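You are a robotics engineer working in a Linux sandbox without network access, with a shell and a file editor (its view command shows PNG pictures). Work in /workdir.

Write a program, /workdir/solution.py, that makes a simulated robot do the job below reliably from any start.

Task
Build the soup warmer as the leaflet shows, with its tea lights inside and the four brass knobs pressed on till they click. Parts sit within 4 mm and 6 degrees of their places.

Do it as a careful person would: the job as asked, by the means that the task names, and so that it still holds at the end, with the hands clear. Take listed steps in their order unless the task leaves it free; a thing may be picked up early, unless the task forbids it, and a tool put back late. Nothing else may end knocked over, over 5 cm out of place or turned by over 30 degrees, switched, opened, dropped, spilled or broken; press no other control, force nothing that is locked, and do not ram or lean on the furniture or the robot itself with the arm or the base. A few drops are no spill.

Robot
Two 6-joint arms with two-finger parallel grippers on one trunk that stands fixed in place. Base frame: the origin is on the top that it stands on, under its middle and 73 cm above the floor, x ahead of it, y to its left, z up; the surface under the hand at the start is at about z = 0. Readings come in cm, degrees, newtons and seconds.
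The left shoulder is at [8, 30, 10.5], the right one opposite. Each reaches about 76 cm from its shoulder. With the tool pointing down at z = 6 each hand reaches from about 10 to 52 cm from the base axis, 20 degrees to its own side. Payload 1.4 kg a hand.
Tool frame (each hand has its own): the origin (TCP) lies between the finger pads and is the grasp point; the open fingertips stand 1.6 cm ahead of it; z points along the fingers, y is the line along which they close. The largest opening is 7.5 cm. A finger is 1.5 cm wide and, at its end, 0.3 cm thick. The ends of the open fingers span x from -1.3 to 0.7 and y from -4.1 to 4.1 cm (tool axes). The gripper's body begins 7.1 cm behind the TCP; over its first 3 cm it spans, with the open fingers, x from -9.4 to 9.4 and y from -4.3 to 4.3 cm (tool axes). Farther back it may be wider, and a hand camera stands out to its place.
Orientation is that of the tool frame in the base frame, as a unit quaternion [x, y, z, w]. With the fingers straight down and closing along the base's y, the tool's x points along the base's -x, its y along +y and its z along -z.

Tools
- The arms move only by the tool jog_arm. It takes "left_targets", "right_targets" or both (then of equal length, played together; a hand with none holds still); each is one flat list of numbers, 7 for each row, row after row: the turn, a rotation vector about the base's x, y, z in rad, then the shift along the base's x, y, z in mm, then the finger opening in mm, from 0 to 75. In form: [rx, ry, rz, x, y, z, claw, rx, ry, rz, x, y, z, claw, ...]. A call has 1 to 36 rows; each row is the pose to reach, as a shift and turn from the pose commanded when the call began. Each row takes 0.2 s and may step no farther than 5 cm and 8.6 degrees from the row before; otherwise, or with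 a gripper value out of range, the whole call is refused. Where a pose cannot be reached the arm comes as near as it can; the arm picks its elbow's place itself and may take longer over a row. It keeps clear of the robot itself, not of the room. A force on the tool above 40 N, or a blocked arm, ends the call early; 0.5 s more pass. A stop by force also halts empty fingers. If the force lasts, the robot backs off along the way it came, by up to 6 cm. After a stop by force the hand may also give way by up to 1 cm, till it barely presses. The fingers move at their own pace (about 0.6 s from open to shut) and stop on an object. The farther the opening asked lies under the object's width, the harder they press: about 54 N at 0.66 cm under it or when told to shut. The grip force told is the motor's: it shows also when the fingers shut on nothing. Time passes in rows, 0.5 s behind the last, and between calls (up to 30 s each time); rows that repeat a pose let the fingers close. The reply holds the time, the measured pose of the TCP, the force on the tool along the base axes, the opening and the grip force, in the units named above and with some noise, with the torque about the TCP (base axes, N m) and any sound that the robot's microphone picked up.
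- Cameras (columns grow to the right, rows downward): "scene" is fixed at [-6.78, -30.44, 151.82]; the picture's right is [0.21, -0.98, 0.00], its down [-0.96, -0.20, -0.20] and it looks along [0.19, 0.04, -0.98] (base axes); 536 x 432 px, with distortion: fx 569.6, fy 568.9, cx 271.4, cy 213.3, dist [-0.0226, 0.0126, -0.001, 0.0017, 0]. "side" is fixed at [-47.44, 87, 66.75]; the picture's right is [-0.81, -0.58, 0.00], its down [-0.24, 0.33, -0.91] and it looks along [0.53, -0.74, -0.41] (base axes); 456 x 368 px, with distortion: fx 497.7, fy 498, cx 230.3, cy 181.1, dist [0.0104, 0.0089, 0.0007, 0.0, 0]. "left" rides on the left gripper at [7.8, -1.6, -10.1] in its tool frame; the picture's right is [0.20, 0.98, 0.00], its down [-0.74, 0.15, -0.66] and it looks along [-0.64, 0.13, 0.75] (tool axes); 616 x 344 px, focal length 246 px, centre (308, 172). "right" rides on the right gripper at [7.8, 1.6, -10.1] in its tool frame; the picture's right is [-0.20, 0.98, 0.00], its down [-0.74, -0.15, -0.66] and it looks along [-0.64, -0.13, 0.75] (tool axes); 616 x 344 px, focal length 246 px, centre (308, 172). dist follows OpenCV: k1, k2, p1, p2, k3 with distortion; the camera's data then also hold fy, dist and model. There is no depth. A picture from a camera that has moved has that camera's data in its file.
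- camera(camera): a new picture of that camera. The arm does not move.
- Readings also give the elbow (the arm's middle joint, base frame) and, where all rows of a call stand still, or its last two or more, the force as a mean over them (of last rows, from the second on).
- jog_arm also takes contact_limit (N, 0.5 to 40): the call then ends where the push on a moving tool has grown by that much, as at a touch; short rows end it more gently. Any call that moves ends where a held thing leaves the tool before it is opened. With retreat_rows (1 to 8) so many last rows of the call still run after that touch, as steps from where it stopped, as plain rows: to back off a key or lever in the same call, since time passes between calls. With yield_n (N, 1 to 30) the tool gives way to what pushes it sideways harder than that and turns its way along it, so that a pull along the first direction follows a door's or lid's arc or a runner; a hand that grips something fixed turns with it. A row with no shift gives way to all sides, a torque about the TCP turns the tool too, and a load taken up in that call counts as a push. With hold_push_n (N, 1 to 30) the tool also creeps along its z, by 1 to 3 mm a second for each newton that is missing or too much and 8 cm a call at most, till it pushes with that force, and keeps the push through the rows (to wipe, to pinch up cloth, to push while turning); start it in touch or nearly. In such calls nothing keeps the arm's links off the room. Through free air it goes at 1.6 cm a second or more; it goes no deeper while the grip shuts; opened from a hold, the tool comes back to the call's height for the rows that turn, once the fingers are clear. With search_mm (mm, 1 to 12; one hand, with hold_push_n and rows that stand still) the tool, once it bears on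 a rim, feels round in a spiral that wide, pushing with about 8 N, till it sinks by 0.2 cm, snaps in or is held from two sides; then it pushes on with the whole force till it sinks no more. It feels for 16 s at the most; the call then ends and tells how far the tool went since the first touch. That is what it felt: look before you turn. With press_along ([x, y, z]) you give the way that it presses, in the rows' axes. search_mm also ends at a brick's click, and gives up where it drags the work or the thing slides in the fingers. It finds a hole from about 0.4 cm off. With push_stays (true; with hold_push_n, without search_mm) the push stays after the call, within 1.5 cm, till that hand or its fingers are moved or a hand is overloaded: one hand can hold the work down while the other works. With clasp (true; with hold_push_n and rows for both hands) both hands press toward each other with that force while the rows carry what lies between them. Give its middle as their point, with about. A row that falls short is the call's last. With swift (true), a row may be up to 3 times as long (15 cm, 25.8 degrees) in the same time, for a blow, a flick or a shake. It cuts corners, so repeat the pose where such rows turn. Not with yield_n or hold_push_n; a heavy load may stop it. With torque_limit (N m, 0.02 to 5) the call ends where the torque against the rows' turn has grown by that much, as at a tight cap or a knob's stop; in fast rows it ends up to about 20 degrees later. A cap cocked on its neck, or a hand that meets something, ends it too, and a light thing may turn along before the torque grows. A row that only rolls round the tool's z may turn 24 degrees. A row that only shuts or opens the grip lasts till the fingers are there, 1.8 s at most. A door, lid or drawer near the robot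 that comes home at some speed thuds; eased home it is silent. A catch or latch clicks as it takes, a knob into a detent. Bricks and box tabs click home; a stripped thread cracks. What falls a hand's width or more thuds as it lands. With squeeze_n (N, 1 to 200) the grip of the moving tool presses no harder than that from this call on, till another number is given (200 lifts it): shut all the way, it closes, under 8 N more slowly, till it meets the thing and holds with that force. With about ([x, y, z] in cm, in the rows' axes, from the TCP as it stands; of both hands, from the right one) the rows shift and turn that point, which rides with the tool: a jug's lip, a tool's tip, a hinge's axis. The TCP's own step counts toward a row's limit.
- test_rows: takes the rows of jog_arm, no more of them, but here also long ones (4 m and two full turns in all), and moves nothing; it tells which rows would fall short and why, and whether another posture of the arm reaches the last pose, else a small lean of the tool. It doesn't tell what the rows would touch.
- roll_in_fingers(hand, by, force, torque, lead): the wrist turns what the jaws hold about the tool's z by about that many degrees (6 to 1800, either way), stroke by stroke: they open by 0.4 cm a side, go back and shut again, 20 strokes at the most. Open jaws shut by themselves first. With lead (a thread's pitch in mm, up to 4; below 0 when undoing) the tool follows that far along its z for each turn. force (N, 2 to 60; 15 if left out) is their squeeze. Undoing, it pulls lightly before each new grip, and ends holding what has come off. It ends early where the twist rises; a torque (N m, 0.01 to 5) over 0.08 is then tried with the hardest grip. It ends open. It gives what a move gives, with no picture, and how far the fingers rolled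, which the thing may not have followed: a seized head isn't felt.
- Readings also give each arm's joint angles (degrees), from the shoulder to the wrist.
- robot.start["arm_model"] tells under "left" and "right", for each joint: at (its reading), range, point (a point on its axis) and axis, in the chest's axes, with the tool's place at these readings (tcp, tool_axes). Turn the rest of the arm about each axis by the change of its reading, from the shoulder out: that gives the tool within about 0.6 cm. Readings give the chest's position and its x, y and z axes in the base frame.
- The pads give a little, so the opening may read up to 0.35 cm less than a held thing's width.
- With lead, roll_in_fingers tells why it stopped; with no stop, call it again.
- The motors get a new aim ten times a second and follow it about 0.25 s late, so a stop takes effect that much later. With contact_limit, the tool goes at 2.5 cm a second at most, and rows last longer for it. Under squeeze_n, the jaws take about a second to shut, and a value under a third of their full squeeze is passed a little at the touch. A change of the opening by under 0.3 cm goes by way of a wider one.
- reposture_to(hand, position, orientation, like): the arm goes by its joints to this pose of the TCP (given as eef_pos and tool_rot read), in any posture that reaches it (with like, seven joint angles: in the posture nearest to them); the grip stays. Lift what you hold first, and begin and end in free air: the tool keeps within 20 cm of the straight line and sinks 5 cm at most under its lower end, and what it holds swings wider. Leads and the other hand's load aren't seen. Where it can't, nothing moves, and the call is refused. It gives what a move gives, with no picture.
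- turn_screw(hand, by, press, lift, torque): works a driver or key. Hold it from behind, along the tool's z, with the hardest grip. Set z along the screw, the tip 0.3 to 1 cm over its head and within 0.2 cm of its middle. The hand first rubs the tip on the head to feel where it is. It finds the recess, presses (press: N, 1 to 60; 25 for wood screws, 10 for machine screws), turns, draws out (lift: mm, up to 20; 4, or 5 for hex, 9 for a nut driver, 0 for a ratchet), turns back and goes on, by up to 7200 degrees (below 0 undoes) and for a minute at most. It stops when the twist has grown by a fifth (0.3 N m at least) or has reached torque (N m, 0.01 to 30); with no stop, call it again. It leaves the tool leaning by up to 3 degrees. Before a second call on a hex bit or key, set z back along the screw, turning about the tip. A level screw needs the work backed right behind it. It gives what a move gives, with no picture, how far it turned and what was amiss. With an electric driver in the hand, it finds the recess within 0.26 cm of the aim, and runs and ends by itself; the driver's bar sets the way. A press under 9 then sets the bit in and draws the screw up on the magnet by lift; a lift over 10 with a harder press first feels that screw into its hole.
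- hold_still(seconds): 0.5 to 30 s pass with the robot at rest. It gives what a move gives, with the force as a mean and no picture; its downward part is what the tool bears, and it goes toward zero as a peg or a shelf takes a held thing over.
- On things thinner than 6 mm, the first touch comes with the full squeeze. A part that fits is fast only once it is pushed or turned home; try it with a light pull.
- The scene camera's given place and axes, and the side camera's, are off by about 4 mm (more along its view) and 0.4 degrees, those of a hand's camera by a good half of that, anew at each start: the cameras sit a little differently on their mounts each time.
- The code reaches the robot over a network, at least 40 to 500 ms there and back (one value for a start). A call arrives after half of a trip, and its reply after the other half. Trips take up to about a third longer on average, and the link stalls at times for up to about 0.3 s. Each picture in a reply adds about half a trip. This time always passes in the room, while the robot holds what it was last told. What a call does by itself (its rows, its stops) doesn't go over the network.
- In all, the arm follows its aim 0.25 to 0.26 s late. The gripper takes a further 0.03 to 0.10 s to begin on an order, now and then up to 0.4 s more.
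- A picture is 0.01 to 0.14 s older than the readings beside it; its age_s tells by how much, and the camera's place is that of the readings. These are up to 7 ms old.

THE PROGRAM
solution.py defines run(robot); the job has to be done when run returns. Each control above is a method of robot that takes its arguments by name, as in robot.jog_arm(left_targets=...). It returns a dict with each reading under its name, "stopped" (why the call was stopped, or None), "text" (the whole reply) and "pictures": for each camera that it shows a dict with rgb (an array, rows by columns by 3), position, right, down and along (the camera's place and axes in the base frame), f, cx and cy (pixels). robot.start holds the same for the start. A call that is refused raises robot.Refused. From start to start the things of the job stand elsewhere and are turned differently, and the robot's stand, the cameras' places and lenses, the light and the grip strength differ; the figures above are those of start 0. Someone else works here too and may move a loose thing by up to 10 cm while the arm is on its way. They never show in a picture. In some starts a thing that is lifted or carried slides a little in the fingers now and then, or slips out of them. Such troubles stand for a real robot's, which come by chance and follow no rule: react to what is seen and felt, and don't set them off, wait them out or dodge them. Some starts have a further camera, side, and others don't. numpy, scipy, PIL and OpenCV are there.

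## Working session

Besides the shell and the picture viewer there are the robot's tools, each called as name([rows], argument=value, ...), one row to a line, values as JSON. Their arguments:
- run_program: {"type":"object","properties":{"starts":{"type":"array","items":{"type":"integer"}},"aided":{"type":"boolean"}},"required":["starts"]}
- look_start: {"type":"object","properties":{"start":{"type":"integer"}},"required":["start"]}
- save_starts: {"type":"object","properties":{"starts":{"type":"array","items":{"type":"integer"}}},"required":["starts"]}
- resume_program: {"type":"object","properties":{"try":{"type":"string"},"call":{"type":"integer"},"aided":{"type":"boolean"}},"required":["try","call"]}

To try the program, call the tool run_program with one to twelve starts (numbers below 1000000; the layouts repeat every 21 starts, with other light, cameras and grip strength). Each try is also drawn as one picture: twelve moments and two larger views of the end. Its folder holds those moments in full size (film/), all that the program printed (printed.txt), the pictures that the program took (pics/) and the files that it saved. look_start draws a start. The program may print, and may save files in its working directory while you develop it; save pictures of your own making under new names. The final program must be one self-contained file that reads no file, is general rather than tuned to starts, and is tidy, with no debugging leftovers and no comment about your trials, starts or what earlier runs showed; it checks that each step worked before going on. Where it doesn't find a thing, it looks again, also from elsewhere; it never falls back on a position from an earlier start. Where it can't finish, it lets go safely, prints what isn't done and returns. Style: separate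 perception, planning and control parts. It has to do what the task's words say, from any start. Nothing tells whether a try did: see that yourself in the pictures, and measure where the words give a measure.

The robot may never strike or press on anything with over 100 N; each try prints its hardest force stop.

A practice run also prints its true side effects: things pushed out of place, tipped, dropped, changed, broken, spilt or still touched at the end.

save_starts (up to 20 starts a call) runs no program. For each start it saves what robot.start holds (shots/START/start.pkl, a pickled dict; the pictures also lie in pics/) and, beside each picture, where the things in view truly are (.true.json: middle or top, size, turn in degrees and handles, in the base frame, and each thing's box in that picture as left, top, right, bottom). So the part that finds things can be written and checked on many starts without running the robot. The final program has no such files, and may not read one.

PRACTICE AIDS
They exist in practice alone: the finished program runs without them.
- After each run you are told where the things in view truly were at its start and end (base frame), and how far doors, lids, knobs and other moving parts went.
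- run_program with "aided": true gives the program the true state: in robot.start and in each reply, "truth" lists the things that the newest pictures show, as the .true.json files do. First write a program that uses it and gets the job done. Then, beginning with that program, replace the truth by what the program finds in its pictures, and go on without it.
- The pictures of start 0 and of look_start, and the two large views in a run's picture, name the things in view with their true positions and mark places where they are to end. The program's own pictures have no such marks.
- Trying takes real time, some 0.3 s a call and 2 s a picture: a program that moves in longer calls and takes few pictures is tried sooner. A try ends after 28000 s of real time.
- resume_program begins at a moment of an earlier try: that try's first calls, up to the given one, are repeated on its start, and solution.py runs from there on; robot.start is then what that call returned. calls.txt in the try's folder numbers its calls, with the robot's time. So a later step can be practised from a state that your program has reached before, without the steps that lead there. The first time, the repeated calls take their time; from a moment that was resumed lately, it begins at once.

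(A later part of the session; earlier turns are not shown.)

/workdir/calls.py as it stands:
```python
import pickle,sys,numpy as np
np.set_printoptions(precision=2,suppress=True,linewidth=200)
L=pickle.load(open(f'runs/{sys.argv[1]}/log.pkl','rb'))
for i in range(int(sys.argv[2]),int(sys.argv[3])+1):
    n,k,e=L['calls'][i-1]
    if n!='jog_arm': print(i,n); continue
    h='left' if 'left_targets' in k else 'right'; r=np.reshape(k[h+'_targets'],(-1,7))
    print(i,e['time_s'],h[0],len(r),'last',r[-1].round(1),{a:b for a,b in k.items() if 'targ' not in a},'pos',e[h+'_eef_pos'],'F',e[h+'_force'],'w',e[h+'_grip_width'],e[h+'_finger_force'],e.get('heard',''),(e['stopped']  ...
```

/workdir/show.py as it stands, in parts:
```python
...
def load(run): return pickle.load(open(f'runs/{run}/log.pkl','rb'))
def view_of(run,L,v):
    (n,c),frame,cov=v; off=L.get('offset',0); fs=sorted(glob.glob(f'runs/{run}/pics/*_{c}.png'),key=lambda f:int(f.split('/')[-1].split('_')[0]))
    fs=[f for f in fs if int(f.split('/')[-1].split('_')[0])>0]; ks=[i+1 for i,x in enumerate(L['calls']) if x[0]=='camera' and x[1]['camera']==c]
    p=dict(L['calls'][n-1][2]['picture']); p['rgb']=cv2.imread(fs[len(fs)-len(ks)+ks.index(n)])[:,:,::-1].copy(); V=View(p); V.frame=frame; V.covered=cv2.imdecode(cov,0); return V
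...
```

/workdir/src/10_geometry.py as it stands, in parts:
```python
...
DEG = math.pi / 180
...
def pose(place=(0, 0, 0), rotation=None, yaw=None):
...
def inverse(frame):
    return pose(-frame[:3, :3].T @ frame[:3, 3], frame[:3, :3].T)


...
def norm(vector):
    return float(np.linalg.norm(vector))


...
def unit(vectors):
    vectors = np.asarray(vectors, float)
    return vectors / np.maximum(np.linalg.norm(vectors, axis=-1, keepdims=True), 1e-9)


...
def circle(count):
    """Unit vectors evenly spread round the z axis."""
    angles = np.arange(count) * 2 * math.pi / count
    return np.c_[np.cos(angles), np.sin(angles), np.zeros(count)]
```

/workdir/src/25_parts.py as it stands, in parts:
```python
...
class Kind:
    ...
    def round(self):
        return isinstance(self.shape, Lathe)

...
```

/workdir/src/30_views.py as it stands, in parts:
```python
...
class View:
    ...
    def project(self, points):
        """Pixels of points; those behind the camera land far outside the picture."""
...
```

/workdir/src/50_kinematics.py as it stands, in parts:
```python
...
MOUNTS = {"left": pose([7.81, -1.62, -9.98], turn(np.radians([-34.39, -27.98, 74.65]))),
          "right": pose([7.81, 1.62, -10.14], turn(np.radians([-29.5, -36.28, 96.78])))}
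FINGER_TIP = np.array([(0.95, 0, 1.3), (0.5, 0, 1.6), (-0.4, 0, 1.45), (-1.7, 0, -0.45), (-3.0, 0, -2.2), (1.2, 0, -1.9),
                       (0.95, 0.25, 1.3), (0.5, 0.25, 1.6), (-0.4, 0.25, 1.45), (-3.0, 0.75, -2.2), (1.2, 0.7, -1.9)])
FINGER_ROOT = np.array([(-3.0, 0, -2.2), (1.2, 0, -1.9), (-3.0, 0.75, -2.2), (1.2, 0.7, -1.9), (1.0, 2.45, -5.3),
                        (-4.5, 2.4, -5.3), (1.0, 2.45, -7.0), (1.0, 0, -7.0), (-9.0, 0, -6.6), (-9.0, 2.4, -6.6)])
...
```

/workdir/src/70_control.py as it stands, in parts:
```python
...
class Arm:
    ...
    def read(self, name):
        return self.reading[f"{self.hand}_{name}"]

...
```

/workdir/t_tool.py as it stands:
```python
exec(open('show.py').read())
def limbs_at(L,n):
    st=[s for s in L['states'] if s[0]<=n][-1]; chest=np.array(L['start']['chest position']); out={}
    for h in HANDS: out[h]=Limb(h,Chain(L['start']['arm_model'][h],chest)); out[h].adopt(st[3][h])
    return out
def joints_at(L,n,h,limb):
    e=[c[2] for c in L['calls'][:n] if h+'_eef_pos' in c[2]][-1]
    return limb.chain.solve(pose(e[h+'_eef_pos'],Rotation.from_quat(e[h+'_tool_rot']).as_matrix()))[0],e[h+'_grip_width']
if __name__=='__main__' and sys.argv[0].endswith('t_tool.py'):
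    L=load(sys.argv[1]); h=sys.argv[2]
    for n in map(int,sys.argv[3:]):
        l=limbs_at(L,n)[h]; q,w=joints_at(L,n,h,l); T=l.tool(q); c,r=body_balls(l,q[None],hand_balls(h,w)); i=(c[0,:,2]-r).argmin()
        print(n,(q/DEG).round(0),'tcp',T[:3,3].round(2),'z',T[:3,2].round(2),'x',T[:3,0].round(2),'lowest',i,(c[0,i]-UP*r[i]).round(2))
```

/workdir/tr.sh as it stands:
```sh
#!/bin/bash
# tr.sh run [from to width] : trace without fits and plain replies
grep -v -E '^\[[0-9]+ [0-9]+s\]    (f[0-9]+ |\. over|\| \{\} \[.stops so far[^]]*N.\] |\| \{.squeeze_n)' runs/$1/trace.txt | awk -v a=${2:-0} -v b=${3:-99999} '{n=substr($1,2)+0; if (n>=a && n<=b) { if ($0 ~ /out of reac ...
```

run_program(starts=[1,4,5,6,7,8,9,10,11,13,14,17], aided=true)

```text
start 1: the program ran to its end; ended at 1318 s after 1100 calls; force stops 0; side effects: warmer light is still touched; warmer base is still touched; picture: runs/016_start1/film.png
truly, at the start (base frame, cm): warmer base middle [38.4, 20.1, 4.8], turned -90.0 degrees; candle cup middle [5.6, 59.8, 0.9], turned 49.0 degrees; tea light middle [12.4, 46.4, 0.9], turned 116.0 degrees; candle cup middle [14.5, 24.9, 0.9], turned -168.0 degrees; tea light middle [16.9, 67.9, 0.9], turned -2.0 degrees; candle cup middle [20.7, 49.3, 1.8], turned 124.0 degrees; tea light middle [18.7, 17.2, 0.9], turned 103.0 degrees; long flower tile middle [44.2, -10.5, 3.7], turned -90.0 degrees; long flower tile middle [38.8, -10.5, 3.7], turned -90.0 degrees; short flower tile middle [33.0, -3.7, 3.7], turned -90.0 degrees; short flower tile middle [33.0, -17.3, 3.7], turned -90.0 degrees; warmer grate middle [39.0, 50.5, 2.4], turned -90.0 degrees; brass corner knob middle [44.1, 6.5, 0.9], turned -151.0 degrees; brass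 corner knob middle [57.9, -10.9, 0.9], turned -133.0 degrees; brass corner knob middle [7.9, -0.2, 0.9], turned 60.0 degrees; brass corner knob middle [32.2, -25.5, 1.3], turned 128.0 degrees
truly, at the end (base frame, cm): warmer base middle [38.6, 19.8, 4.8], turned -92.0 degrees; candle cup middle [38.5, 19.9, 2.7], turned -58.0 degrees; tea light middle [12.4, 46.4, 0.9], turned 116.0 degrees; candle cup middle [38.8, 25.9, 2.7], turned -80.0 degrees; tea light middle [16.9, 67.9, 0.9], turned -2.0 degrees; candle cup middle [38.3, 13.7, 2.7], turned 17.0 degrees; tea light middle [38.6, 25.7, 4.7], turned 143.0 degrees; long flower tile middle [44.2, -10.5, 3.7], turned -90.0 degrees; long flower tile middle [38.8, -10.5, 3.7], turned -90.0 degrees; short flower tile middle [33.0, -3.7, 3.7], turned -90.0 degrees; short flower tile middle [33.0, -17.3, 3.7], turned -90.0 degrees; warmer grate middle [39.0, 50.5, 2.4], turned -90.0 degrees; brass corner knob middle [44.1, 6.5, 0.9], turned -151.0 degrees; brass corner knob middle [57.9, -10.9, 0.9], turned -133.0 degrees; brass corner knob middle [7.9, -0.2, 0.9], turned 60.0 degrees; brass corner knob middle [32.2, -25.5, 1.3], turned 128.0 degrees
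RuntimeError: call cap
seated 3 calls 1100 time 1318.0 cpu 129 | 344 a cup does not go into its seat | 542 a tea light does not go into its seat | 732 a tea light does not go into its seat | 902 a tea light does not go into its seat | 1062 a tea light does not go into its seat

start 4: the program ran to its end; ended at 1505 s after 997 calls; force stops 1, the hardest at 40 N; side effects: none; picture: runs/016_start4/film.png
truly, at the start (base frame, cm): warmer base middle [33.0, -10.0, 4.8], turned -90.0 degrees; candle cup middle [12.5, 18.0, 0.9], turned -144.0 degrees; tea light middle [22.6, 20.2, 1.8], turned 139.0 degrees; candle cup middle [20.6, 1.5, 0.9], turned -36.0 degrees; tea light middle [35.0, 36.1, 1.3], turned -57.0 degrees; candle cup middle [25.1, 29.4, 1.8], turned 42.0 degrees; tea light middle [30.8, 5.0, 1.3], turned 90.0 degrees; long flower tile middle [44.2, -40.5, 3.7], turned -90.0 degrees; long flower tile middle [38.8, -40.5, 3.7], turned -90.0 degrees; short flower tile middle [33.0, -33.7, 3.7], turned -90.0 degrees; short flower tile middle [33.0, -47.3, 3.7], turned -90.0 degrees; warmer grate middle [39.0, 20.5, 2.4], turned -90.0 degrees; brass corner knob middle [14.4, -11.6, 0.9], turned -64.0 degrees; brass corner knob middle [15.1, -53.4, 0.9], turned -102.0 degrees; brass corner knob middle [32.3, -55.5, 1.3], turned 118.0 degrees; brass corner knob middle [42.0, -25.5, 1.3], turned -54.0 degrees
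truly, at the end (base frame, cm): warmer base middle [33.0, -10.0, 4.8], turned -90.0 degrees; candle cup middle [33.0, -16.1, 2.7], turned 165.0 degrees; tea light middle [33.1, -10.0, 3.1], turned 90.0 degrees; candle cup middle [32.9, -10.0, 2.7], turned -99.0 degrees; tea light middle [32.9, -4.0, 3.1], turned 169.0 degrees; candle cup middle [33.0, -3.9, 2.7], turned -17.0 degrees; tea light middle [32.9, -16.2, 3.1], turned 45.0 degrees; long flower tile middle [38.6, -10.0, 4.6], turned 90.0 degrees; long flower tile middle [27.6, -10.1, 4.6], turned 90.0 degrees; short flower tile middle [32.9, -20.0, 4.6], turned 0.0 degrees; short flower tile middle [33.0, 0.0, 4.6], turned 0.0 degrees; warmer grate middle [33.1, -10.1, 8.1], turned -90.0 degrees; brass corner knob middle [27.5, -20.0, 9.4], turned -79.0 degrees; brass corner knob middle [38.5, 0.0, 9.4], turned -60.0 degrees; brass corner knob middle [38.5, -20.0, 9.4], turned -165.0 degrees; brass corner knob middle [27.5, 0.0, 9.4], turned -174.0 degrees
seated 15 calls 997 time 1504.7 cpu 193 | 555 a long tile does not go into its seat

start 5: the program ran to its end; ended at 64 s after 15 calls; force stops 0; side effects: none; picture: runs/016_start5/film.png
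truly, at the start (base frame, cm): warmer base middle [32.6, -21.6, 4.8], turned 6.0 degrees; candle cup middle [25.9, 18.1, 1.8], turned 158.0 degrees; tea light middle [15.6, -6.6, 0.9], turned 92.0 degrees; candle cup middle [21.2, 3.1, 1.8], turned 25.0 degrees; tea light middle [15.6, -15.5, 0.9], turned 159.0 degrees; candle cup middle [9.6, 1.3, 0.9], turned 142.0 degrees; tea light middle [15.0, 16.5, 0.9], turned 45.0 degrees; long flower tile middle [42.8, -50.2, 3.7], turned -93.0 degrees; long flower tile middle [37.4, -49.9, 3.7], turned -93.0 degrees; short flower tile middle [32.0, -42.8, 3.7], turned -93.0 degrees; short flower tile middle [31.2, -56.4, 3.7], turned -93.0 degrees; warmer grate middle [39.0, 10.5, 2.4], turned -90.0 degrees; brass corner knob middle [24.0, -59.2, 1.8], turned -123.0 degrees; brass corner knob middle [31.5, -68.5, 0.9], turned 108.0 degrees; brass corner knob middle [16.8, -26.8, 0.9], turned 98.0 degrees; brass corner knob middle [12.0, -49.5, 0.9], turned -54.0 degrees
truly, at the end (base frame, cm): warmer base middle [32.6, -21.6, 4.8], turned 6.0 degrees; candle cup middle [25.9, 18.1, 1.8], turned 158.0 degrees; tea light middle [15.6, -6.6, 0.9], turned 92.0 degrees; candle cup middle [21.2, 3.1, 1.8], turned 25.0 degrees; tea light middle [15.6, -15.5, 0.9], turned 159.0 degrees; candle cup middle [9.6, 1.3, 0.9], turned 142.0 degrees; tea light middle [15.0, 16.5, 0.9], turned 45.0 degrees; long flower tile middle [42.8, -50.2, 3.7], turned -93.0 degrees; long flower tile middle [37.4, -49.9, 3.7], turned -93.0 degrees; short flower tile middle [32.0, -42.8, 3.7], turned -93.0 degrees; short flower tile middle [31.2, -56.4, 3.7], turned -93.0 degrees; warmer grate middle [39.0, 10.5, 2.4], turned -90.0 degrees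; brass corner knob middle [24.0, -59.2, 1.8], turned -123.0 degrees; brass corner knob middle [31.5, -68.5, 0.9], turned 108.0 degrees; brass corner knob middle [16.8, -26.8, 0.9], turned 98.0 degrees; brass corner knob middle [12.0, -49.5, 0.9], turned -54.0 degrees
Not done, because the base, the grate or the tiles were not found. Still to be fitted: 3 x cup, 3 x tea light, 2 x long tile, 2 x short tile, 1 x grate, 4 x knob.
seated 0 calls 15 time 63.5 cpu 53 | 15 the base, the grate or the tiles were not found

start 6: the program ran to its end; ended at 1612 s after 1066 calls; force stops 0; side effects: none; picture: runs/016_start6/film.png
truly, at the start (base frame, cm): warmer base middle [24.7, -10.5, 4.8], turned -168.0 degrees; candle cup middle [19.7, 41.4, 0.9], turned 160.0 degrees; tea light middle [24.6, 5.3, 1.5], turned 142.0 degrees; candle cup middle [1.0, 12.5, 0.9], turned -68.0 degrees; tea light middle [18.7, 17.1, 1.8], turned -19.0 degrees; candle cup middle [38.1, 41.1, 0.9], turned -151.0 degrees; tea light middle [20.8, 23.2, 1.8], turned 92.0 degrees; long flower tile middle [44.2, -40.5, 3.7], turned -90.0 degrees; long flower tile middle [38.8, -40.5, 3.7], turned -90.0 degrees; short flower tile middle [33.0, -33.7, 3.7], turned -90.0 degrees; short flower tile middle [33.0, -47.3, 3.7], turned -90.0 degrees; warmer grate middle [38.2, 19.8, 2.4], turned -91.0 degrees; brass corner knob middle [20.7, -46.8, 1.8], turned 30.0 degrees; brass corner knob middle [29.1, -28.2, 1.8], turned -30.0 degrees; brass corner knob middle [15.7, -25.4, 0.9], turned -40.0 degrees; brass corner knob middle [19.9, -58.8, 0.9], turned -177.0 degrees
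truly, at the end (base frame, cm): warmer base middle [24.7, -10.5, 4.8], turned -168.0 degrees; candle cup middle [18.9, -11.9, 2.7], turned 42.0 degrees; tea light middle [18.9, -11.9, 3.1], turned 108.0 degrees; candle cup middle [30.6, -9.2, 2.7], turned -9.0 degrees; tea light middle [24.8, -10.5, 3.1], turned -51.0 degrees; candle cup middle [24.9, -10.5, 2.7], turned 131.0 degrees; tea light middle [30.7, -9.1, 3.1], turned 30.0 degrees; long flower tile middle [23.7, -5.2, 4.6], turned 12.0 degrees; long flower tile middle [26.0, -15.9, 4.6], turned 12.0 degrees; short flower tile middle [15.0, -12.7, 4.6], turned 102.0 degrees; short flower tile middle [34.6, -8.4, 4.6], turned 102.0 degrees; warmer grate middle [24.7, -10.6, 8.1], turned -168.0 degrees; brass corner knob middle [13.8, -7.3, 9.4], turned 163.0 degrees; brass corner knob middle [35.7, -13.8, 9.4], turned -4.0 degrees; brass corner knob middle [15.7, -25.4, 0.9], turned -40.0 degrees; brass corner knob middle [16.1, -18.0, 9.4], turned -75.0 degrees
Not done, because a knob lies where it cannot be gripped. Still to be fitted: 1 x knob.
seated 14 calls 1066 time 1611.8 cpu 292 | 241 no cup was found | 343 no cup was found | 449 no cup was found | 555 no cup was found | 1062 a knob lies where it cannot be gripped | 1063 a knob lies where it cannot be gripped | 1064 a knob lies where it cannot be gripped | 1064 a kno

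start 7: the program ran to its end; ended at 1438 s after 1011 calls; force stops 2, the hardest at 57 N; side effects: none; picture: runs/016_start7/film.png
truly, at the start (base frame, cm): warmer base middle [28.6, -13.9, 4.8], turned -82.0 degrees; candle cup middle [31.4, 35.8, 0.9], turned -33.0 degrees; tea light middle [15.0, -11.3, 0.9], turned -33.0 degrees; candle cup middle [5.1, -9.6, 0.9], turned -91.0 degrees; tea light middle [22.9, 30.5, 1.4], turned -19.0 degrees; candle cup middle [16.2, 5.0, 1.8], turned -120.0 degrees; tea light middle [4.4, 14.2, 0.9], turned 91.0 degrees; long flower tile middle [39.2, -45.5, 3.7], turned -90.0 degrees; long flower tile middle [33.8, -45.5, 3.7], turned -90.0 degrees; short flower tile middle [28.0, -38.7, 3.7], turned -90.0 degrees; short flower tile middle [28.0, -52.3, 3.7], turned -90.0 degrees; warmer grate middle [34.0, 15.5, 2.4], turned -90.0 degrees; brass corner knob middle [26.9, -66.9, 0.9], turned 173.0 degrees; brass corner knob middle [13.0, -22.5, 0.9], turned -56.0 degrees; brass corner knob middle [34.2, -26.5, 1.1], turned -175.0 degrees; brass corner knob middle [13.2, -60.6, 0.9], turned 179.0 degrees
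truly, at the end (base frame, cm): warmer base middle [28.7, -13.8, 4.8], turned -84.0 degrees; candle cup middle [28.1, -7.7, 2.7], turned -117.0 degrees; tea light middle [28.7, -13.8, 3.1], turned -101.0 degrees; candle cup middle [29.4, -19.7, 2.7], turned -29.0 degrees; tea light middle [29.5, -19.7, 3.1], turned 145.0 degrees; candle cup middle [28.7, -13.7, 2.7], turned -164.0 degrees; tea light middle [28.0, -7.7, 3.1], turned 97.0 degrees; long flower tile middle [34.2, -13.2, 4.6], turned 96.0 degrees; long flower tile middle [23.3, -14.4, 4.6], turned 96.0 degrees; short flower tile middle [29.7, -23.8, 4.6], turned 6.0 degrees; short flower tile middle [27.6, -3.8, 4.6], turned 6.0 degrees; warmer grate middle [28.8, -13.7, 8.1], turned -84.0 degrees; brass corner knob middle [22.2, -4.4, 9.4], turned -77.0 degrees; brass corner knob middle [35.2, -23.2, 9.4], turned -51.0 degrees; brass corner knob middle [33.2, -3.3, 9.4], turned -135.0 degrees; brass corner knob middle [24.3, -24.3, 9.4], turned -55.0 degrees
seated 15 calls 1011 time 1438.5 cpu 240 | 658 the base is not where it was | 756 the right arm stopped in row 6 (right hand): the force on th | 954 a knob does not go into its seat

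start 8: the program ran to its end; ended at 1056 s after 712 calls; force stops 0; side effects: none; picture: runs/016_start8/film.png
truly, at the start (base frame, cm): warmer base middle [34.3, -5.4, 4.8], turned -89.0 degrees; candle cup middle [19.7, 4.9, 0.9], turned -25.0 degrees; tea light middle [-0.3, 11.3, 0.9], turned 89.0 degrees; candle cup middle [19.6, 46.3, 0.9], turned 26.0 degrees; tea light middle [7.4, 10.3, 0.9], turned -64.0 degrees; candle cup middle [22.5, -11.2, 0.9], turned 74.0 degrees; tea light middle [39.1, 9.5, 0.9], turned -1.0 degrees; long flower tile middle [39.2, -35.5, 3.7], turned -90.0 degrees; long flower tile middle [33.8, -35.5, 3.7], turned -90.0 degrees; short flower tile middle [28.0, -28.7, 3.7], turned -90.0 degrees; short flower tile middle [28.0, -42.3, 3.7], turned -90.0 degrees; warmer grate middle [34.0, 25.5, 2.4], turned -90.0 degrees; brass corner knob middle [43.1, -34.4, 1.3], turned 131.0 degrees; brass corner knob middle [14.2, -24.6, 1.8], turned -140.0 degrees; brass corner knob middle [20.0, -52.9, 0.9], turned -24.0 degrees; brass corner knob middle [8.8, -43.3, 1.1], turned -93.0 degrees
truly, at the end (base frame, cm): warmer base middle [34.3, -5.4, 4.8], turned -89.0 degrees; candle cup middle [34.3, -5.4, 2.7], turned -55.0 degrees; tea light middle [34.2, -5.4, 3.1], turned 134.0 degrees; candle cup middle [34.2, 0.7, 2.7], turned -75.0 degrees; tea light middle [34.2, 0.8, 3.1], turned -49.0 degrees; candle cup middle [34.4, -11.5, 2.7], turned 70.0 degrees; tea light middle [34.4, -11.5, 3.1], turned 32.0 degrees; long flower tile middle [39.8, -5.4, 4.6], turned 92.0 degrees; long flower tile middle [28.8, -5.6, 4.6], turned 91.0 degrees; short flower tile middle [34.5, -15.4, 4.6], turned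 -179.0 degrees; short flower tile middle [34.0, 4.6, 4.6], turned 2.0 degrees; warmer grate middle [34.3, -5.4, 8.1], turned -88.0 degrees; brass corner knob middle [48.6, -37.4, 0.9], turned 165.0 degrees; brass corner knob middle [29.1, -15.5, 9.4], turned 12.0 degrees; brass corner knob middle [20.0, -52.9, 0.9], turned -24.0 degrees; brass corner knob middle [39.6, 4.7, 9.4], turned -24.0 degrees
Not done, because the right arm stopped in row 4 (right hand): the arm was blocked; the commanded pose is now the measured one. Still to be fitted: 2 x knob.
seated 13 calls 712 time 1055.5 cpu 206 | 692 the right arm stopped in row 3 (right hand): the arm was blo | 695 the right arm stopped in row 3 (right hand): the arm was blo | 698 the right arm stopped in row 4 (right hand): the arm was blo | 701 the right arm stopped in row 4 (rig

start 9: the program ran to its end; ended at 669 s after 420 calls; force stops 0; side effects: none; picture: runs/016_start9/film.png
truly, at the start (base frame, cm): warmer base middle [33.5, -0.3, 4.8], turned -88.0 degrees; candle cup middle [28.2, 39.5, 1.8], turned -90.0 degrees; tea light middle [21.5, 5.0, 0.9], turned 14.0 degrees; candle cup middle [28.2, 30.5, 1.8], turned -90.0 degrees; tea light middle [17.6, 34.0, 1.4], turned 179.0 degrees; candle cup middle [18.6, -2.6, 0.9], turned -65.0 degrees; tea light middle [17.2, 17.3, 1.3], turned 171.0 degrees; long flower tile middle [44.2, -30.5, 3.7], turned -90.0 degrees; long flower tile middle [38.8, -30.5, 3.7], turned -90.0 degrees; short flower tile middle [33.0, -23.7, 3.7], turned -90.0 degrees; short flower tile middle [33.0, -37.3, 3.7], turned -90.0 degrees; warmer grate middle [39.0, 30.5, 2.4], turned -90.0 degrees; brass corner knob middle [23.6, -13.0, 0.9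], turned -70.0 degrees; brass corner knob middle [51.8, -24.6, 0.9], turned 147.0 degrees; brass corner knob middle [12.4, 5.5, 0.9], turned 105.0 degrees; brass corner knob middle [14.1, -24.9, 0.9], turned -70.0 degrees
truly, at the end (base frame, cm): warmer base middle [33.5, -0.3, 4.8], turned -88.0 degrees; candle cup middle [33.4, -0.3, 2.7], turned -163.0 degrees; tea light middle [33.1, 5.6, 3.1], turned 45.0 degrees; candle cup middle [33.3, 5.7, 2.7], turned -151.0 degrees; tea light middle [17.6, 34.0, 1.4], turned 179.0 degrees; candle cup middle [33.6, -6.4, 2.7], turned -63.0 degrees; tea light middle [33.5, -6.5, 3.1], turned 80.0 degrees; long flower tile middle [44.2, -30.5, 3.7], turned -90.0 degrees; long flower tile middle [38.8, -30.5, 3.7], turned -90.0 degrees; short flower tile middle [33.0, -23.7, 3.7], turned -90.0 degrees; short flower tile middle [33.0, -37.3, 3.7], turned -90.0 degrees; warmer grate middle [39.0, 30.5, 2.4], turned -90.0 degrees; brass corner knob middle [23.6, -13.0, 0.9], turned -70.0 degrees; brass corner knob middle [51.8, -24.6, 0.9], turned 147.0 degrees; brass corner knob middle [12.4, 5.5, 0.9], turned 105.0 degrees; brass corner knob middle [14.1, -24.9, 0.9], turned -70.0 degrees
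Not done, because a tea light lies where it cannot be gripped. Still to be fitted: 1 x tea light, 2 x long tile, 2 x short tile, 1 x grate, 4 x knob.
seated 5 calls 420 time 668.8 cpu 99 | 359 a tea light does not go into its seat | 416 a tea light lies where it cannot be gripped | 417 a tea light lies where it cannot be gripped | 418 a tea light lies where it cannot be gripped | 418 a tea light lies where it cannot be grippe

start 10: the program ran to its end; ended at 881 s after 624 calls; force stops 0; side effects: none; picture: runs/016_start10/film.png
truly, at the start (base frame, cm): warmer base middle [33.0, 20.0, 4.8], turned -90.0 degrees; candle cup middle [27.6, 47.3, 1.8], turned -105.0 degrees; tea light middle [36.1, 72.4, 0.9], turned 95.0 degrees; candle cup middle [10.7, 45.6, 0.9], turned -39.0 degrees; tea light middle [22.3, 30.3, 0.9], turned 3.0 degrees; candle cup middle [15.7, 18.8, 0.9], turned 5.0 degrees; tea light middle [7.4, 65.0, 0.9], turned 158.0 degrees; long flower tile middle [41.2, -12.6, 3.7], turned -93.0 degrees; long flower tile middle [35.8, -12.3, 3.7], turned -93.0 degrees; short flower tile middle [30.4, -5.2, 3.7], turned -93.0 degrees; short flower tile middle [29.6, -18.7, 3.7], turned -93.0 degrees; warmer grate middle [39.0, 50.5, 2.4], turned -90.0 degrees; brass corner knob middle [44.5, 22.7, 0.9], turned -148.0 degrees; brass corner knob middle [23.3, 4.4, 0.9], turned -13.0 degrees; brass corner knob middle [45.0, 13.2, 0.9], turned 178.0 degrees; brass corner knob middle [19.4, 10.1, 0.9], turned -48.0 degrees
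truly, at the end (base frame, cm): warmer base middle [33.0, 20.0, 4.8], turned -90.0 degrees; candle cup middle [33.0, 20.1, 2.7], turned -150.0 degrees; tea light middle [32.9, 13.9, 3.1], turned 5.0 degrees; candle cup middle [32.9, 14.0, 2.7], turned -174.0 degrees; tea light middle [33.0, 26.1, 3.1], turned -148.0 degrees; candle cup middle [33.1, 26.1, 2.7], turned 64.0 degrees; tea light middle [33.0, 20.2, 3.1], turned 38.0 degrees; long flower tile middle [27.5, 20.0, 4.6], turned -90.0 degrees; long flower tile middle [38.5, 20.1, 4.6], turned -90.0 degrees; short flower tile middle [32.9, 10.1, 4.6], turned 0.0 degrees; short flower tile middle [32.9, 30.1, 4.6], turned 0.0 degrees; warmer grate middle [33.1, 20.1, 8.1], turned -90.0 degrees; brass corner knob middle [27.5, 10.0, 9.4], turned 167.0 degrees; brass corner knob middle [38.5, 30.0, 9.4], turned 62.0 degrees; brass corner knob middle [38.5, 10.0, 9.4], turned 149.0 degrees; brass corner knob middle [27.5, 30.0, 9.4], turned 28.0 degrees
seated 15 calls 624 time 881.4 cpu 150 |

start 11: the program ran to its end; ended at 1924 s after 1100 calls; force stops 0; side effects: none; picture: runs/016_start11/film.png
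truly, at the start (base frame, cm): warmer base middle [30.0, -5.0, 4.8], turned -94.0 degrees; candle cup middle [2.9, 14.1, 0.9], turned 111.0 degrees; tea light middle [42.5, 6.6, 0.9], turned 161.0 degrees; candle cup middle [19.6, 44.8, 1.4], turned 20.0 degrees; tea light middle [20.0, 35.2, 1.8], turned -103.0 degrees; candle cup middle [9.1, -5.2, 0.9], turned 114.0 degrees; tea light middle [18.1, 20.0, 1.6], turned -174.0 degrees; long flower tile middle [44.2, -35.5, 3.7], turned -90.0 degrees; long flower tile middle [38.8, -35.5, 3.7], turned -90.0 degrees; short flower tile middle [33.0, -28.7, 3.7], turned -90.0 degrees; short flower tile middle [33.0, -42.3, 3.7], turned -90.0 degrees; warmer grate middle [38.5, 29.3, 2.4], turned -90.0 degrees; brass corner knob middle [16.8, -4.4, 0.9], turned -166.0 degrees; brass corner knob middle [41.3, -14.9, 0.9], turned 170.0 degrees; brass corner knob middle [14.0, -30.9, 0.9], turned -153.0 degrees; brass corner knob middle [25.2, -49.3, 1.8], turned 83.0 degrees
truly, at the end (base frame, cm): warmer base middle [30.0, -5.0, 4.8], turned -94.0 degrees; candle cup middle [29.6, -10.9, 2.7], turned 30.0 degrees; tea light middle [29.7, -11.1, 3.1], turned 81.0 degrees; candle cup middle [30.5, 1.0, 2.7], turned -137.0 degrees; tea light middle [30.5, 1.1, 3.1], turned 149.0 degrees; candle cup middle [30.1, -5.1, 2.7], turned 121.0 degrees; tea light middle [30.1, -5.0, 3.1], turned -174.0 degrees; long flower tile middle [35.5, -5.4, 4.6], turned 86.0 degrees; long flower tile middle [24.5, -4.6, 4.6], turned 86.0 degrees; short flower tile middle [29.3, -14.9, 4.6], turned 176.0 degrees; short flower tile middle [30.6, 5.0, 4.6], turned -4.0 degrees; warmer grate middle [30.0, -5.0, 8.1], turned -94.0 degrees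; brass corner knob middle [23.9, -14.6, 9.4], turned 158.0 degrees; brass corner knob middle [25.2, 5.3, 9.4], turned -150.0 degrees; brass corner knob middle [14.0, -30.9, 0.9], turned -153.0 degrees; brass corner knob middle [34.8, -15.3, 9.4], turned 154.0 degrees
RuntimeError: call cap
seated 14 calls 1100 time 1923.9 cpu 292 | 100 the left arm did not get to a place | 251 a tea light cannot be seated as it is held | 405 no tea light was found | 547 no tea light was found | 938 a knob does not go into its seat

start 13: the program ran to its end; ended at 1025 s after 794 calls; force stops 0; side effects: none; picture: runs/016_start13/film.png
truly, at the start (base frame, cm): warmer base middle [35.6, -20.9, 4.8], turned -100.0 degrees; candle cup middle [20.5, -16.0, 0.9], turned -147.0 degrees; tea light middle [21.6, 25.0, 1.6], turned -61.0 degrees; candle cup middle [28.2, 10.5, 1.8], turned -90.0 degrees; tea light middle [9.0, 1.3, 0.9], turned 161.0 degrees; candle cup middle [25.7, -2.9, 1.8], turned 141.0 degrees; tea light middle [9.6, 11.4, 0.9], turned -154.0 degrees; long flower tile middle [44.2, -50.5, 3.7], turned -90.0 degrees; long flower tile middle [38.8, -50.5, 3.7], turned -90.0 degrees; short flower tile middle [33.0, -43.7, 3.7], turned -90.0 degrees; short flower tile middle [33.0, -57.3, 3.7], turned -90.0 degrees; warmer grate middle [39.0, 10.5, 2.4], turned -90.0 degrees; brass corner knob middle [25.8, -63.0, 1.8], turned -20.0 degrees; brass corner knob middle [32.2, -65.6, 1.3], turned 23.0 degrees; brass corner knob middle [58.3, -47.6, 0.9], turned 37.0 degrees; brass corner knob middle [20.9, -62.7, 1.8], turned -5.0 degrees
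truly, at the end (base frame, cm): warmer base middle [35.6, -20.9, 4.8], turned -100.0 degrees; candle cup middle [35.4, -20.9, 2.7], turned -171.0 degrees; tea light middle [36.4, -15.1, 3.1], turned 80.0 degrees; candle cup middle [34.5, -26.9, 2.7], turned -103.0 degrees; tea light middle [35.3, -21.0, 3.1], turned 120.0 degrees; candle cup middle [36.5, -15.1, 2.7], turned 114.0 degrees; tea light middle [34.5, -27.1, 3.1], turned -121.0 degrees; long flower tile middle [41.0, -22.0, 4.6], turned 80.0 degrees; long flower tile middle [30.1, -20.0, 4.6], turned 80.0 degrees; short flower tile middle [33.7, -30.8, 4.6], turned -10.0 degrees; short flower tile middle [37.3, -11.0, 4.6], turned -10.0 degrees; warmer grate middle [35.6, -20.9, 8.1], turned -100.0 degrees; brass corner knob middle [31.9, -10.1, 9.4], turned 73.0 degrees; brass corner knob middle [42.8, -12.1, 9.4], turned 125.0 degrees; brass corner knob middle [39.2, -31.7, 9.4], turned 41.0 degrees; brass corner knob middle [28.4, -29.8, 9.4], turned 59.0 degrees
seated 15 calls 794 time 1024.7 cpu 152 | 472 a pose is out of reach

start 14: the program ran to its end; ended at 1566 s after 855 calls; force stops 0; side effects: none; picture: runs/016_start14/film.png
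truly, at the start (base frame, cm): warmer base middle [36.1, 22.7, 4.8], turned -92.0 degrees; candle cup middle [27.3, 64.8, 1.7], turned -84.0 degrees; tea light middle [21.5, 63.0, 1.8], turned -90.0 degrees; candle cup middle [28.2, 50.5, 1.8], turned -90.0 degrees; tea light middle [7.1, 48.7, 0.9], turned -43.0 degrees; candle cup middle [24.0, 41.2, 1.8], turned -7.0 degrees; tea light middle [17.0, 24.0, 0.9], turned -82.0 degrees; long flower tile middle [42.9, -9.4, 3.7], turned -92.0 degrees; long flower tile middle [37.5, -9.2, 3.7], turned -92.0 degrees; short flower tile middle [31.9, -2.3, 3.7], turned -92.0 degrees; short flower tile middle [31.5, -15.9, 3.7], turned -92.0 degrees; warmer grate middle [39.0, 50.5, 2.4], turned -90.0 degrees; brass corner knob middle [35.4, 4.2, 1.8], turned 75.0 degrees; brass corner knob middle [22.3, 12.8, 0.9], turned -130.0 degrees; brass corner knob middle [29.6, -24.9, 1.1], turned 1.0 degrees; brass corner knob middle [22.2, -31.1, 0.9], turned -123.0 degrees
truly, at the end (base frame, cm): warmer base middle [36.1, 22.7, 4.8], turned -92.0 degrees; candle cup middle [36.2, 28.6, 2.7], turned 169.0 degrees; tea light middle [36.2, 28.4, 3.1], turned -150.0 degrees; candle cup middle [36.0, 16.8, 2.7], turned 178.0 degrees; tea light middle [2.7, 40.3, 0.9], turned -42.0 degrees; candle cup middle [36.2, 22.8, 2.7], turned -54.0 degrees; tea light middle [36.1, 22.8, 3.1], turned -113.0 degrees; long flower tile middle [42.9, -9.4, 3.7], turned -92.0 degrees; long flower tile middle [37.5, -9.2, 3.7], turned -92.0 degrees; short flower tile middle [31.9, -2.3, 3.7], turned -92.0 degrees; short flower tile middle [31.5, -15.9, 3.7], turned -92.0 degrees; warmer grate middle [39.0, 50.5, 2.4], turned -90.0 degrees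; brass corner knob middle [35.4, 4.2, 1.8], turned 75.0 degrees; brass corner knob middle [22.3, 12.8, 0.9], turned -130.0 degrees; brass corner knob middle [29.6, -24.9, 1.1], turned 1.0 degrees; brass corner knob middle [22.2, -31.1, 0.9], turned -123.0 degrees
Not done, because a tea light took too many tries. Still to be fitted: 1 x tea light, 2 x long tile, 2 x short tile, 1 x grate, 4 x knob.
seated 5 calls 855 time 1565.5 cpu 372 | 329 no tea light was found | 428 no tea light was found | 655 no tea light was found

start 17: the program ran to its end; ended at 1132 s after 804 calls; force stops 0; side effects: none; picture: runs/016_start17/film.png
truly, at the start (base frame, cm): warmer base middle [36.4, -8.7, 4.8], turned -101.0 degrees; candle cup middle [25.8, 41.8, 0.9], turned -50.0 degrees; tea light middle [14.1, 22.2, 0.9], turned 72.0 degrees; candle cup middle [22.1, 10.1, 1.8], turned -169.0 degrees; tea light middle [37.5, 41.1, 0.9], turned -89.0 degrees; candle cup middle [12.1, -2.6, 0.9], turned 18.0 degrees; tea light middle [13.4, 7.4, 0.9], turned -51.0 degrees; long flower tile middle [44.2, -40.5, 3.7], turned -90.0 degrees; long flower tile middle [38.8, -40.5, 3.7], turned -90.0 degrees; short flower tile middle [33.0, -33.7, 3.7], turned -90.0 degrees; short flower tile middle [33.0, -47.3, 3.7], turned -90.0 degrees; warmer grate middle [39.0, 20.5, 2.4], turned -90.0 degrees; brass corner knob middle [59.9, -40.2, 0.9], turned -87.0 degrees; brass corner knob middle [29.2, -38.0, 1.8], turned 110.0 degrees; brass corner knob middle [13.6, -43.0, 0.9], turned -10.0 degrees; brass corner knob middle [38.5, -22.6, 0.9], turned 120.0 degrees
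truly, at the end (base frame, cm): warmer base middle [36.4, -8.7, 4.8], turned -101.0 degrees; candle cup middle [37.6, -2.7, 2.7], turned -134.0 degrees; tea light middle [36.2, -8.8, 3.1], turned 30.0 degrees; candle cup middle [35.2, -14.5, 2.7], turned 177.0 degrees; tea light middle [37.5, -2.8, 3.1], turned -145.0 degrees; candle cup middle [36.3, -8.7, 2.7], turned -8.0 degrees; tea light middle [35.3, -14.6, 3.1], turned -78.0 degrees; long flower tile middle [41.7, -9.8, 4.6], turned 79.0 degrees; long flower tile middle [30.9, -7.7, 4.6], turned 79.0 degrees; short flower tile middle [34.3, -18.4, 4.6], turned -11.0 degrees; short flower tile middle [38.3, 1.2, 4.6], turned -11.0 degrees; warmer grate middle [36.3, -8.6, 8.1], turned -101.0 degrees; brass corner knob middle [32.9, 2.2, 9.4], turned -9.0 degrees; brass corner knob middle [29.0, -17.4, 9.4], turned 142.0 degrees; brass corner knob middle [39.8, -19.5, 9.4], turned 114.0 degrees; brass corner knob middle [43.7, 0.1, 9.4], turned -39.0 degrees
seated 15 calls 804 time 1132.0 cpu 184 |
```

```bash
cd /workdir; ./tr.sh 016_start1 170 480 120 | grep -v -E 'confirm' | head -50
```

```text
[206] -> cup[16.2 24.7 0.8]T0
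[206] examine cup[16.2 24.7 0.8]T0 left
[212] -> truth [14.5, 24.9, 0.9] y-168.0 T0 cup[15.3 24.8 0.9]T0l-0.29
[212] pick left cup[15.3 24.8 0.9]T0l c2.8 ->2 [39.3 26. 2.6]T0 pitch25
[221] seat 2
[233] . in [-1. -0.1 3.4 -0.4 -0.7 -0.4] -0.15 0.34
[246] . in [0.3 0.8 3.2 0.1 -0.4 -0.3] -0.15 0.32
[257] . in [-0.7 -0.4 3.4 0. -0.8 -0.2] -0.15 0.34
[268] . in [1.1 0.7 3.6 -0.4 -0.5 -0. ] -0.15 0.36
[277] . in [-1.2 0.7 3.7 -0.7 -0.6 -0.2] -0.15 0.37
[290] . in [1.1 -0.8 3.4 -0. -0.7 -0.1] -0.15 0.34
[303] . in [-3.1 -0.5 5.1 -0.5 -0.5 -0.5] -0.15 0.51
[317] . in [1.6 -0.7 4. -1. -0.5 -0.4] -0.15 0.4
[329] . in [-0.1 -1.4 3. -0.3 -0.3 -0.1] -0.15 0.3
[341] . in [-0.3 1.4 3.7 -0.6 -0.8 -0.5] -0.15 0.37
[344] TROUBLE a cup does not go into its seat
[344] -> truth [38.3, 26.0, 3.9] y86.0 T1 NOT
[344] recover
[345] set_down
[354] examine cup[15. -9. 1.]T0l left
[360] -> truth [14.1, -9.0, 0.9] y-169.0 T0 cup[14.8 -9.1 0.9]T0l+0.10
[360] pick left cup[14.8 -9.1 0.9]T0l c1.6 ->2 [39.2 26.1 2.6]T0 pitch5
[371] seat 2
[386] . in [0.1 0.4 0.4 -0.1 -0.1 0.1] -0.15 0.04
[389] -> truth [38.3, 26.1, 2.7] y-77.0 T0 SEATED
[389] examine tl[19.2 16.6 0.8]T0 left
[397] -> truth [18.7, 17.2, 0.9] y103.0 T0 tl[19.5 17. 0.8]T0l+0.09 tl[17.7 67.9 0.8]T0 tl[13.2 46.9 0.8]T0
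[397] pick left tl[19.5 17. 0.8]T0l c2.1 ->2 [39.2 25.9 3. ]T0 pitch0
[407] seat 2
[419] . in [0.9 1. 14.2 -0.2 -0.3 0.3] 0.65 1.42
[431] . in [-1.6 0.2 13.9 -0.7 0. -0.2] 0.65 1.39
[441] . in [1.1 0. 14.5 -0.6 0. -0.1] 0.65 1.45
[452] . in [-2.2 3.1 13.7 -0.1 0. -0.2] 0.65 1.37
[466] . in [-0.9 -1.1 14.2 -1. -0.2 0.2] 0.65 1.42
[479] . in [0.8 3.7 13.4 -0.3 0.1 0.2] 0.65 1.34
```

```bash
cd /workdir; export OMP_NUM_THREADS=1; cat > t_in.py <<'EOF'
exec(open('show.py').read())
# t_in.py run a b : estimated and true offsets of the held part from its seat
TN={'CUP':'candle cup','LIGHT':'tea light','KNOB':'brass corner knob','LONG_TILE':'long flower tile','SHORT_TILE':'short flower tile','GRATE':'warmer grate'}
run=sys.argv[1]; L=load(run); a,b=int(sys.argv[2]),int(sys.argv[3]); fs={}
for i,f in enumerate(L['fits']): fs.setdefault(f['n'],[]).append((i,f))
for n in range(a,b):
    if n in fs and len(fs[n])>2 and fs[n][2][1]['shape']=='BASE' and fs[n][0][1]['axes'] is not None:
        sh=fs[n][0][1]['shape']; kind=globals()[sh+'S']; T=L['calls'][n-1][2]['truth']; k1,k2=[f['F'] for _,f in fs[n][:2]]; B=fs[n][-1][1]['F']; K=(k2 if k2[1]>k1[1]+.1 else k1)
        tb=[t for c in L['calls'][:n] for t in c[2].get('truth',[]) if t['name']=='warmer base'][-1]; tb=pose((*tb['centre'][:2],0),yaw=tb['yaw']*DEG)
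        tk=min([t for t in T if t['name']==TN[sh]],key=lambda t:norm(np.array(t['centre'])-K[0][:3,3]))
        e=min([K[0][:3,3]-(B[0]@s)[:3,3] for s in kind.seats],key=norm); t=min([tk['centre']-(tb@s)[:3,3] for s in kind.seats],key=norm)
        v=fs[n][0][1]['views'][0][1]; tool=v@inverse(MOUNTS[fs[n][0][1]['views'][0][0][1]])
        print(n,'f',fs[n][0][0],'est',(e*10).round(1),'true',(t*10).round(0),'T',tk['tilt'],'ray',unit(K[0][:3,3]-v[:3,3]).round(1),'held',(inverse(tool)@K[0])[:3,3].round(2),f'{K[1]:.2f} {K[2]} B {B[1]:.2f} {B[2]}')
EOF
python3 t_in.py 016_start1 221 258; python3 t_in.py 016_start1 407 442; python3 t_in.py 016_start9 200 240 | head -7
```

```text
226 f 90 est [ 1.6  0.  25.8] true [ 2.  0. 26.] T 0 ray [ 0.1 -0.2 -1. ] held [-0.13 -0.14  1.4 ] 0.94 134 B 0.86 218
228 f 93 est [-1.5  0.   9. ] true [-1.  0. 10.] T 1 ray [ 0.1 -0.2 -1. ] held [-0.12 -0.14  1.39] 0.94 134 B 0.84 194
233 f 96 est [ 0.1 -1.   3.3] true [ 0. -1.  4.] T 1 ray [ 0.1 -0.2 -1. ] held [-0.12 -0.14  1.39] 0.92 134 B 0.86 186
236 f 99 est [-2.4 -1.9  8.3] true [-2. -2.  8.] T 0 ray [ 0.1 -0.2 -1. ] held [-0.12 -0.14  1.39] 0.94 134 B 0.87 191
241 f 102 est [-0.8  0.2  8.4] true [-1.  0.  8.] T 1 ray [ 0.1 -0.2 -1. ] held [-0.12 -0.14  1.39] 0.94 134 B 0.85 193
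246 f 105 est [-0.8  0.2  3.2] true [0. 0. 4.] T 1 ray [ 0.1 -0.2 -1. ] held [-0.12 -0.14  1.38] 0.92 134 B 0.85 191
249 f 108 est [-0.1 -1.8  8.7] true [ 0. -2.  8.] T 1 ray [ 0.1 -0.2 -1. ] held [-0.12 -0.14  1.39] 0.93 134 B 0.86 190
250 f 111 est [-0.1 -1.8  8.7] true [ 0. -2.  8.] T 1 ray [ 0.1 -0.2 -1. ] held [-0.12 -0.14  1.39] 0.93 134 B 0.85 190
257 f 114 est [ 0.4 -0.8  3.4] true [ 1. -1.  4.] T 1 ray [ 0.1 -0.2 -1. ] held [-0.12 -0.15  1.38] 0.93 134 B 0.87 187
410 f 203 est [ 0.8 -1.5 35.2] true [ 0. -3. 36.] T 1 ray [ 0.5  0.2 -0.8] held [ 0.05 -0.1   1.51] 0.98 45 B 0.93 230
412 f 206 est [-1.6 -0.4 17.8] true [-2. -2. 18.] T 2 ray [ 0.5  0.3 -0.8] held [ 0.06 -0.11  1.51] 0.99 46 B 0.90 195
419 f 209 est [-0.9  0.9 14.2] true [-1.  0. 15.] T 2 ray [ 0.5  0.3 -0.8] held [ 0.06 -0.11  1.5 ] 0.99 46 B 0.91 189
422 f 212 est [ 0.7  0.3 15.1] true [ 0. -1. 15.] T 1 ray [ 0.5  0.3 -0.8] held [ 0.07 -0.11  1.5 ] 0.99 46 B 0.92 192
424 f 215 est [-0.   0.2 16. ] true [ 0. -1. 16.] T 2 ray [ 0.5  0.3 -0.8] held [ 0.07 -0.12  1.49] 0.99 46 B 0.89 192
431 f 218 est [-0.2 -1.6 13.9] true [-1. -3. 15.] T 1 ray [ 0.5  0.3 -0.8] held [ 0.07 -0.12  1.49] 0.99 46 B 0.90 191
434 f 221 est [ 0.5 -1.  16.6] true [ 0. -2. 16.] T 1 ray [ 0.5  0.3 -0.8] held [ 0.07 -0.12  1.49] 0.99 46 B 0.92 193
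437 f 224 est [-0.4  0.  16.1] true [-1. -1. 16.] T 2 ray [ 0.5  0.3 -0.8] held [ 0.08 -0.12  1.49] 0.99 46 B 0.88 192
441 f 227 est [ 0.1  1.  14.5] true [ 0.  0. 15.] T 1 ray [ 0.5  0.3 -0.8] held [ 0.07 -0.12  1.49] 0.99 46 B 0.91 189
200 f 87 est [-0.1  3.4 12.7] true [-2.  4. 13.] T 3 ray [ 0.5 -0.3 -0.8] held [-0.31  0.27  1.57] 0.97 52 B 0.93 313
203 f 90 est [ 1.8 -0.6 16.6] true [ 0.  0. 18.] T 3 ray [ 0.5 -0.3 -0.8] held [-0.32  0.27  1.58] 0.96 52 B 0.93 337
208 f 93 est [-1.2  1.6 15.9] true [-3.  2. 16.] T 3 ray [ 0.5 -0.3 -0.8] held [-0.33  0.28  1.6 ] 0.98 52 B 0.92 341
213 f 96 est [ 0.1  0.5 10.2] true [-2.  1. 11.] T 3 ray [ 0.5 -0.3 -0.8] held [-0.34  0.27  1.6 ] 0.98 52 B 0.92 325
237 f 107 est [-1.7  2.5 34.7] true [-2.  3. 36.] T 2 ray [ 0.2 -0.5 -0.8] held [-0.24  0.25  1.7 ] 0.83 49 B 1.00 108
239 f 110 est [-1.8  1.4 19.3] true [-2.  2. 20.] T 1 ray [ 0.1 -0.5 -0.8] held [-0.25  0.24  1.6 ] 0.97 48 B 1.00 104
```

```bash
cd /workdir; export OMP_NUM_THREADS=1; python3 t_tool.py 016_start1 left 233 419; python3 calls.py 016_start1 414 420; python3 show.py 016_start1 98 211 r=0 s=1.2 c=2; ls runs/016_start1/film | tail -4
```

```text
233 [ 26.  27. 100.  64. 114. -64.] tcp [39.36 25.47  4.23] z [ 0.02  0.44 -0.9 ] x [0.   0.9  0.44] lowest 0 [36.88 25.56  2.52]
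419 [ 5. 24. 92. 66. 91. 18.] tcp [39.39 25.99  5.82] z [-0.03  0.02 -1.  ] x [-0.97 -0.26  0.02] lowest 0 [40.45 24.25  4.21]
414 571.1 l 1 last [ 0.   0.  -0.  -0.2 -1.1 -0.9  0. ] {} pos [38.41, 26.0, 5.81] F [-0.6, -0.3, 0.8] w 3.67 20.7  
415 572.1 l 1 last [ 0.  -0.  -0.   0.8  0.2  0.4  0. ] {} pos [38.4, 26.01, 5.82] F [-0.7, 0.6, 0.0] w 3.67 21.0  
416 573.1 l 1 last [ 0.  -0.  -0.   1.4  0.2  0.5  0. ] {} pos [38.44, 26.02, 5.81] F [-2.1, 0.2, -0.7] w 3.67 20.6  
417 574.9 l 5 last [ 0.  -0.   0.   0.8  0.1 -8.9  0. ] {} pos [38.5, 26.03, 5.69] F [-0.6, -0.3, 5.0] w 3.67 21.2  
418 576.6 l 5 last [ 0.   0.   0.   0.2 -0.  -7.7  0. ] {} pos [38.5, 26.07, 5.62] F [0.0, -0.7, 7.8] w 3.67 21.1  
419 camera
420 578.1 l 1 last [-0.  -0.  -0.   0.2 -1.   7.   0. ] {} pos [38.48, 26.08, 5.67] F [-2.6, -0.6, 2.9] w 3.67 21.1  
08_757s.png
09_933s.png
10_1091s.png
11_1318s.png
```

View /workdir/v/a.png

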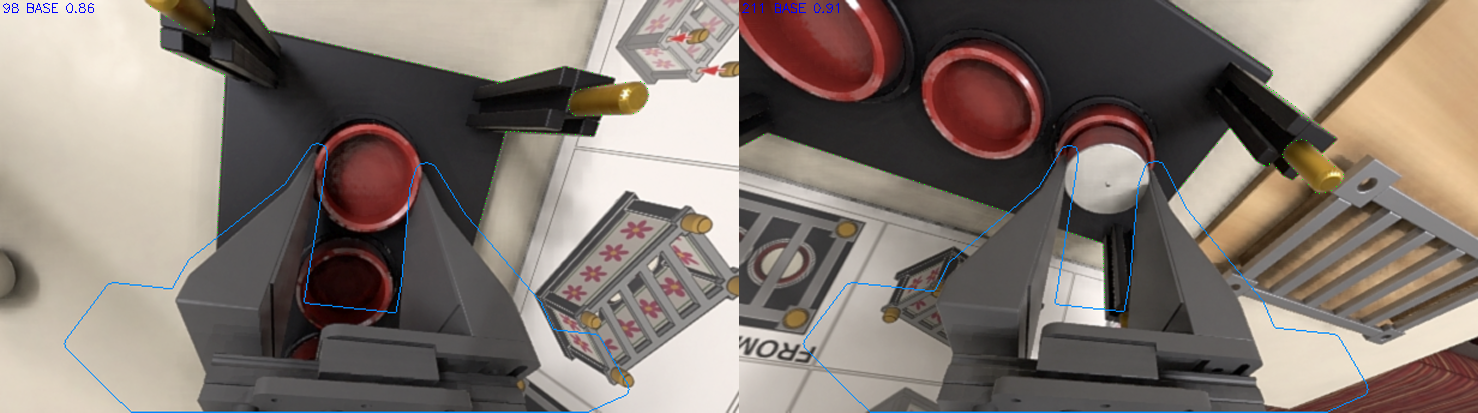

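```bash
cd /workdir; export OMP_NUM_THREADS=1; cat > t_fing.py <<'EOF'
exec(open('show.py').read())
def open_views(run,L,h,k=6):
    out=[]
    for f in L['fits']:
        if f['shape']=='BASE' and f['views'][0][0][1]==h and f['reach']>=20 and len(out)<k and f['n']<70:
            v=view_of(run,L,f['views'][0]); v.frame=MOUNTS[h]; v.covered[:]=0; out.append(v)
    return out
if sys.argv[0].endswith('t_fing.py'):
  ims=[]
  for run,h in (('016_start1','left'),('016_start9','right')):
    L=load(run); V=open_views(run,L,h); im=np.percentile([v.colours for v in V],75,axis=0); im=(255*(np.clip(im,0,255)/255)**.6).astype(np.uint8)[:,:,::-1]
    s=4; x0,y0=130,100; im=cv2.resize(im[y0:290,x0:500],None,fx=s,fy=s,interpolation=cv2.INTER_CUBIC)
    for side in(-1,1):
        for j,P in enumerate(np.vstack([FINGER_TIP,FINGER_ROOT[4:]])):
            p=(V[0].project(((P+(0,3.75,0))*(1,side,1))[None])[0]-(x0,y0)+.5)*s-.5; cv2.circle(im,tuple(p.round().astype(int).tolist()),2,(0,255,0),-1); cv2.putText(im,str(j),tuple((p+3).astype(int).tolist()),0,.4,(0,0,255))
    ims.append(im)
  cv2.imwrite('v/a.png',np.vstack(ims))
EOF
python3 t_fing.py
```

```text
(no output)
```

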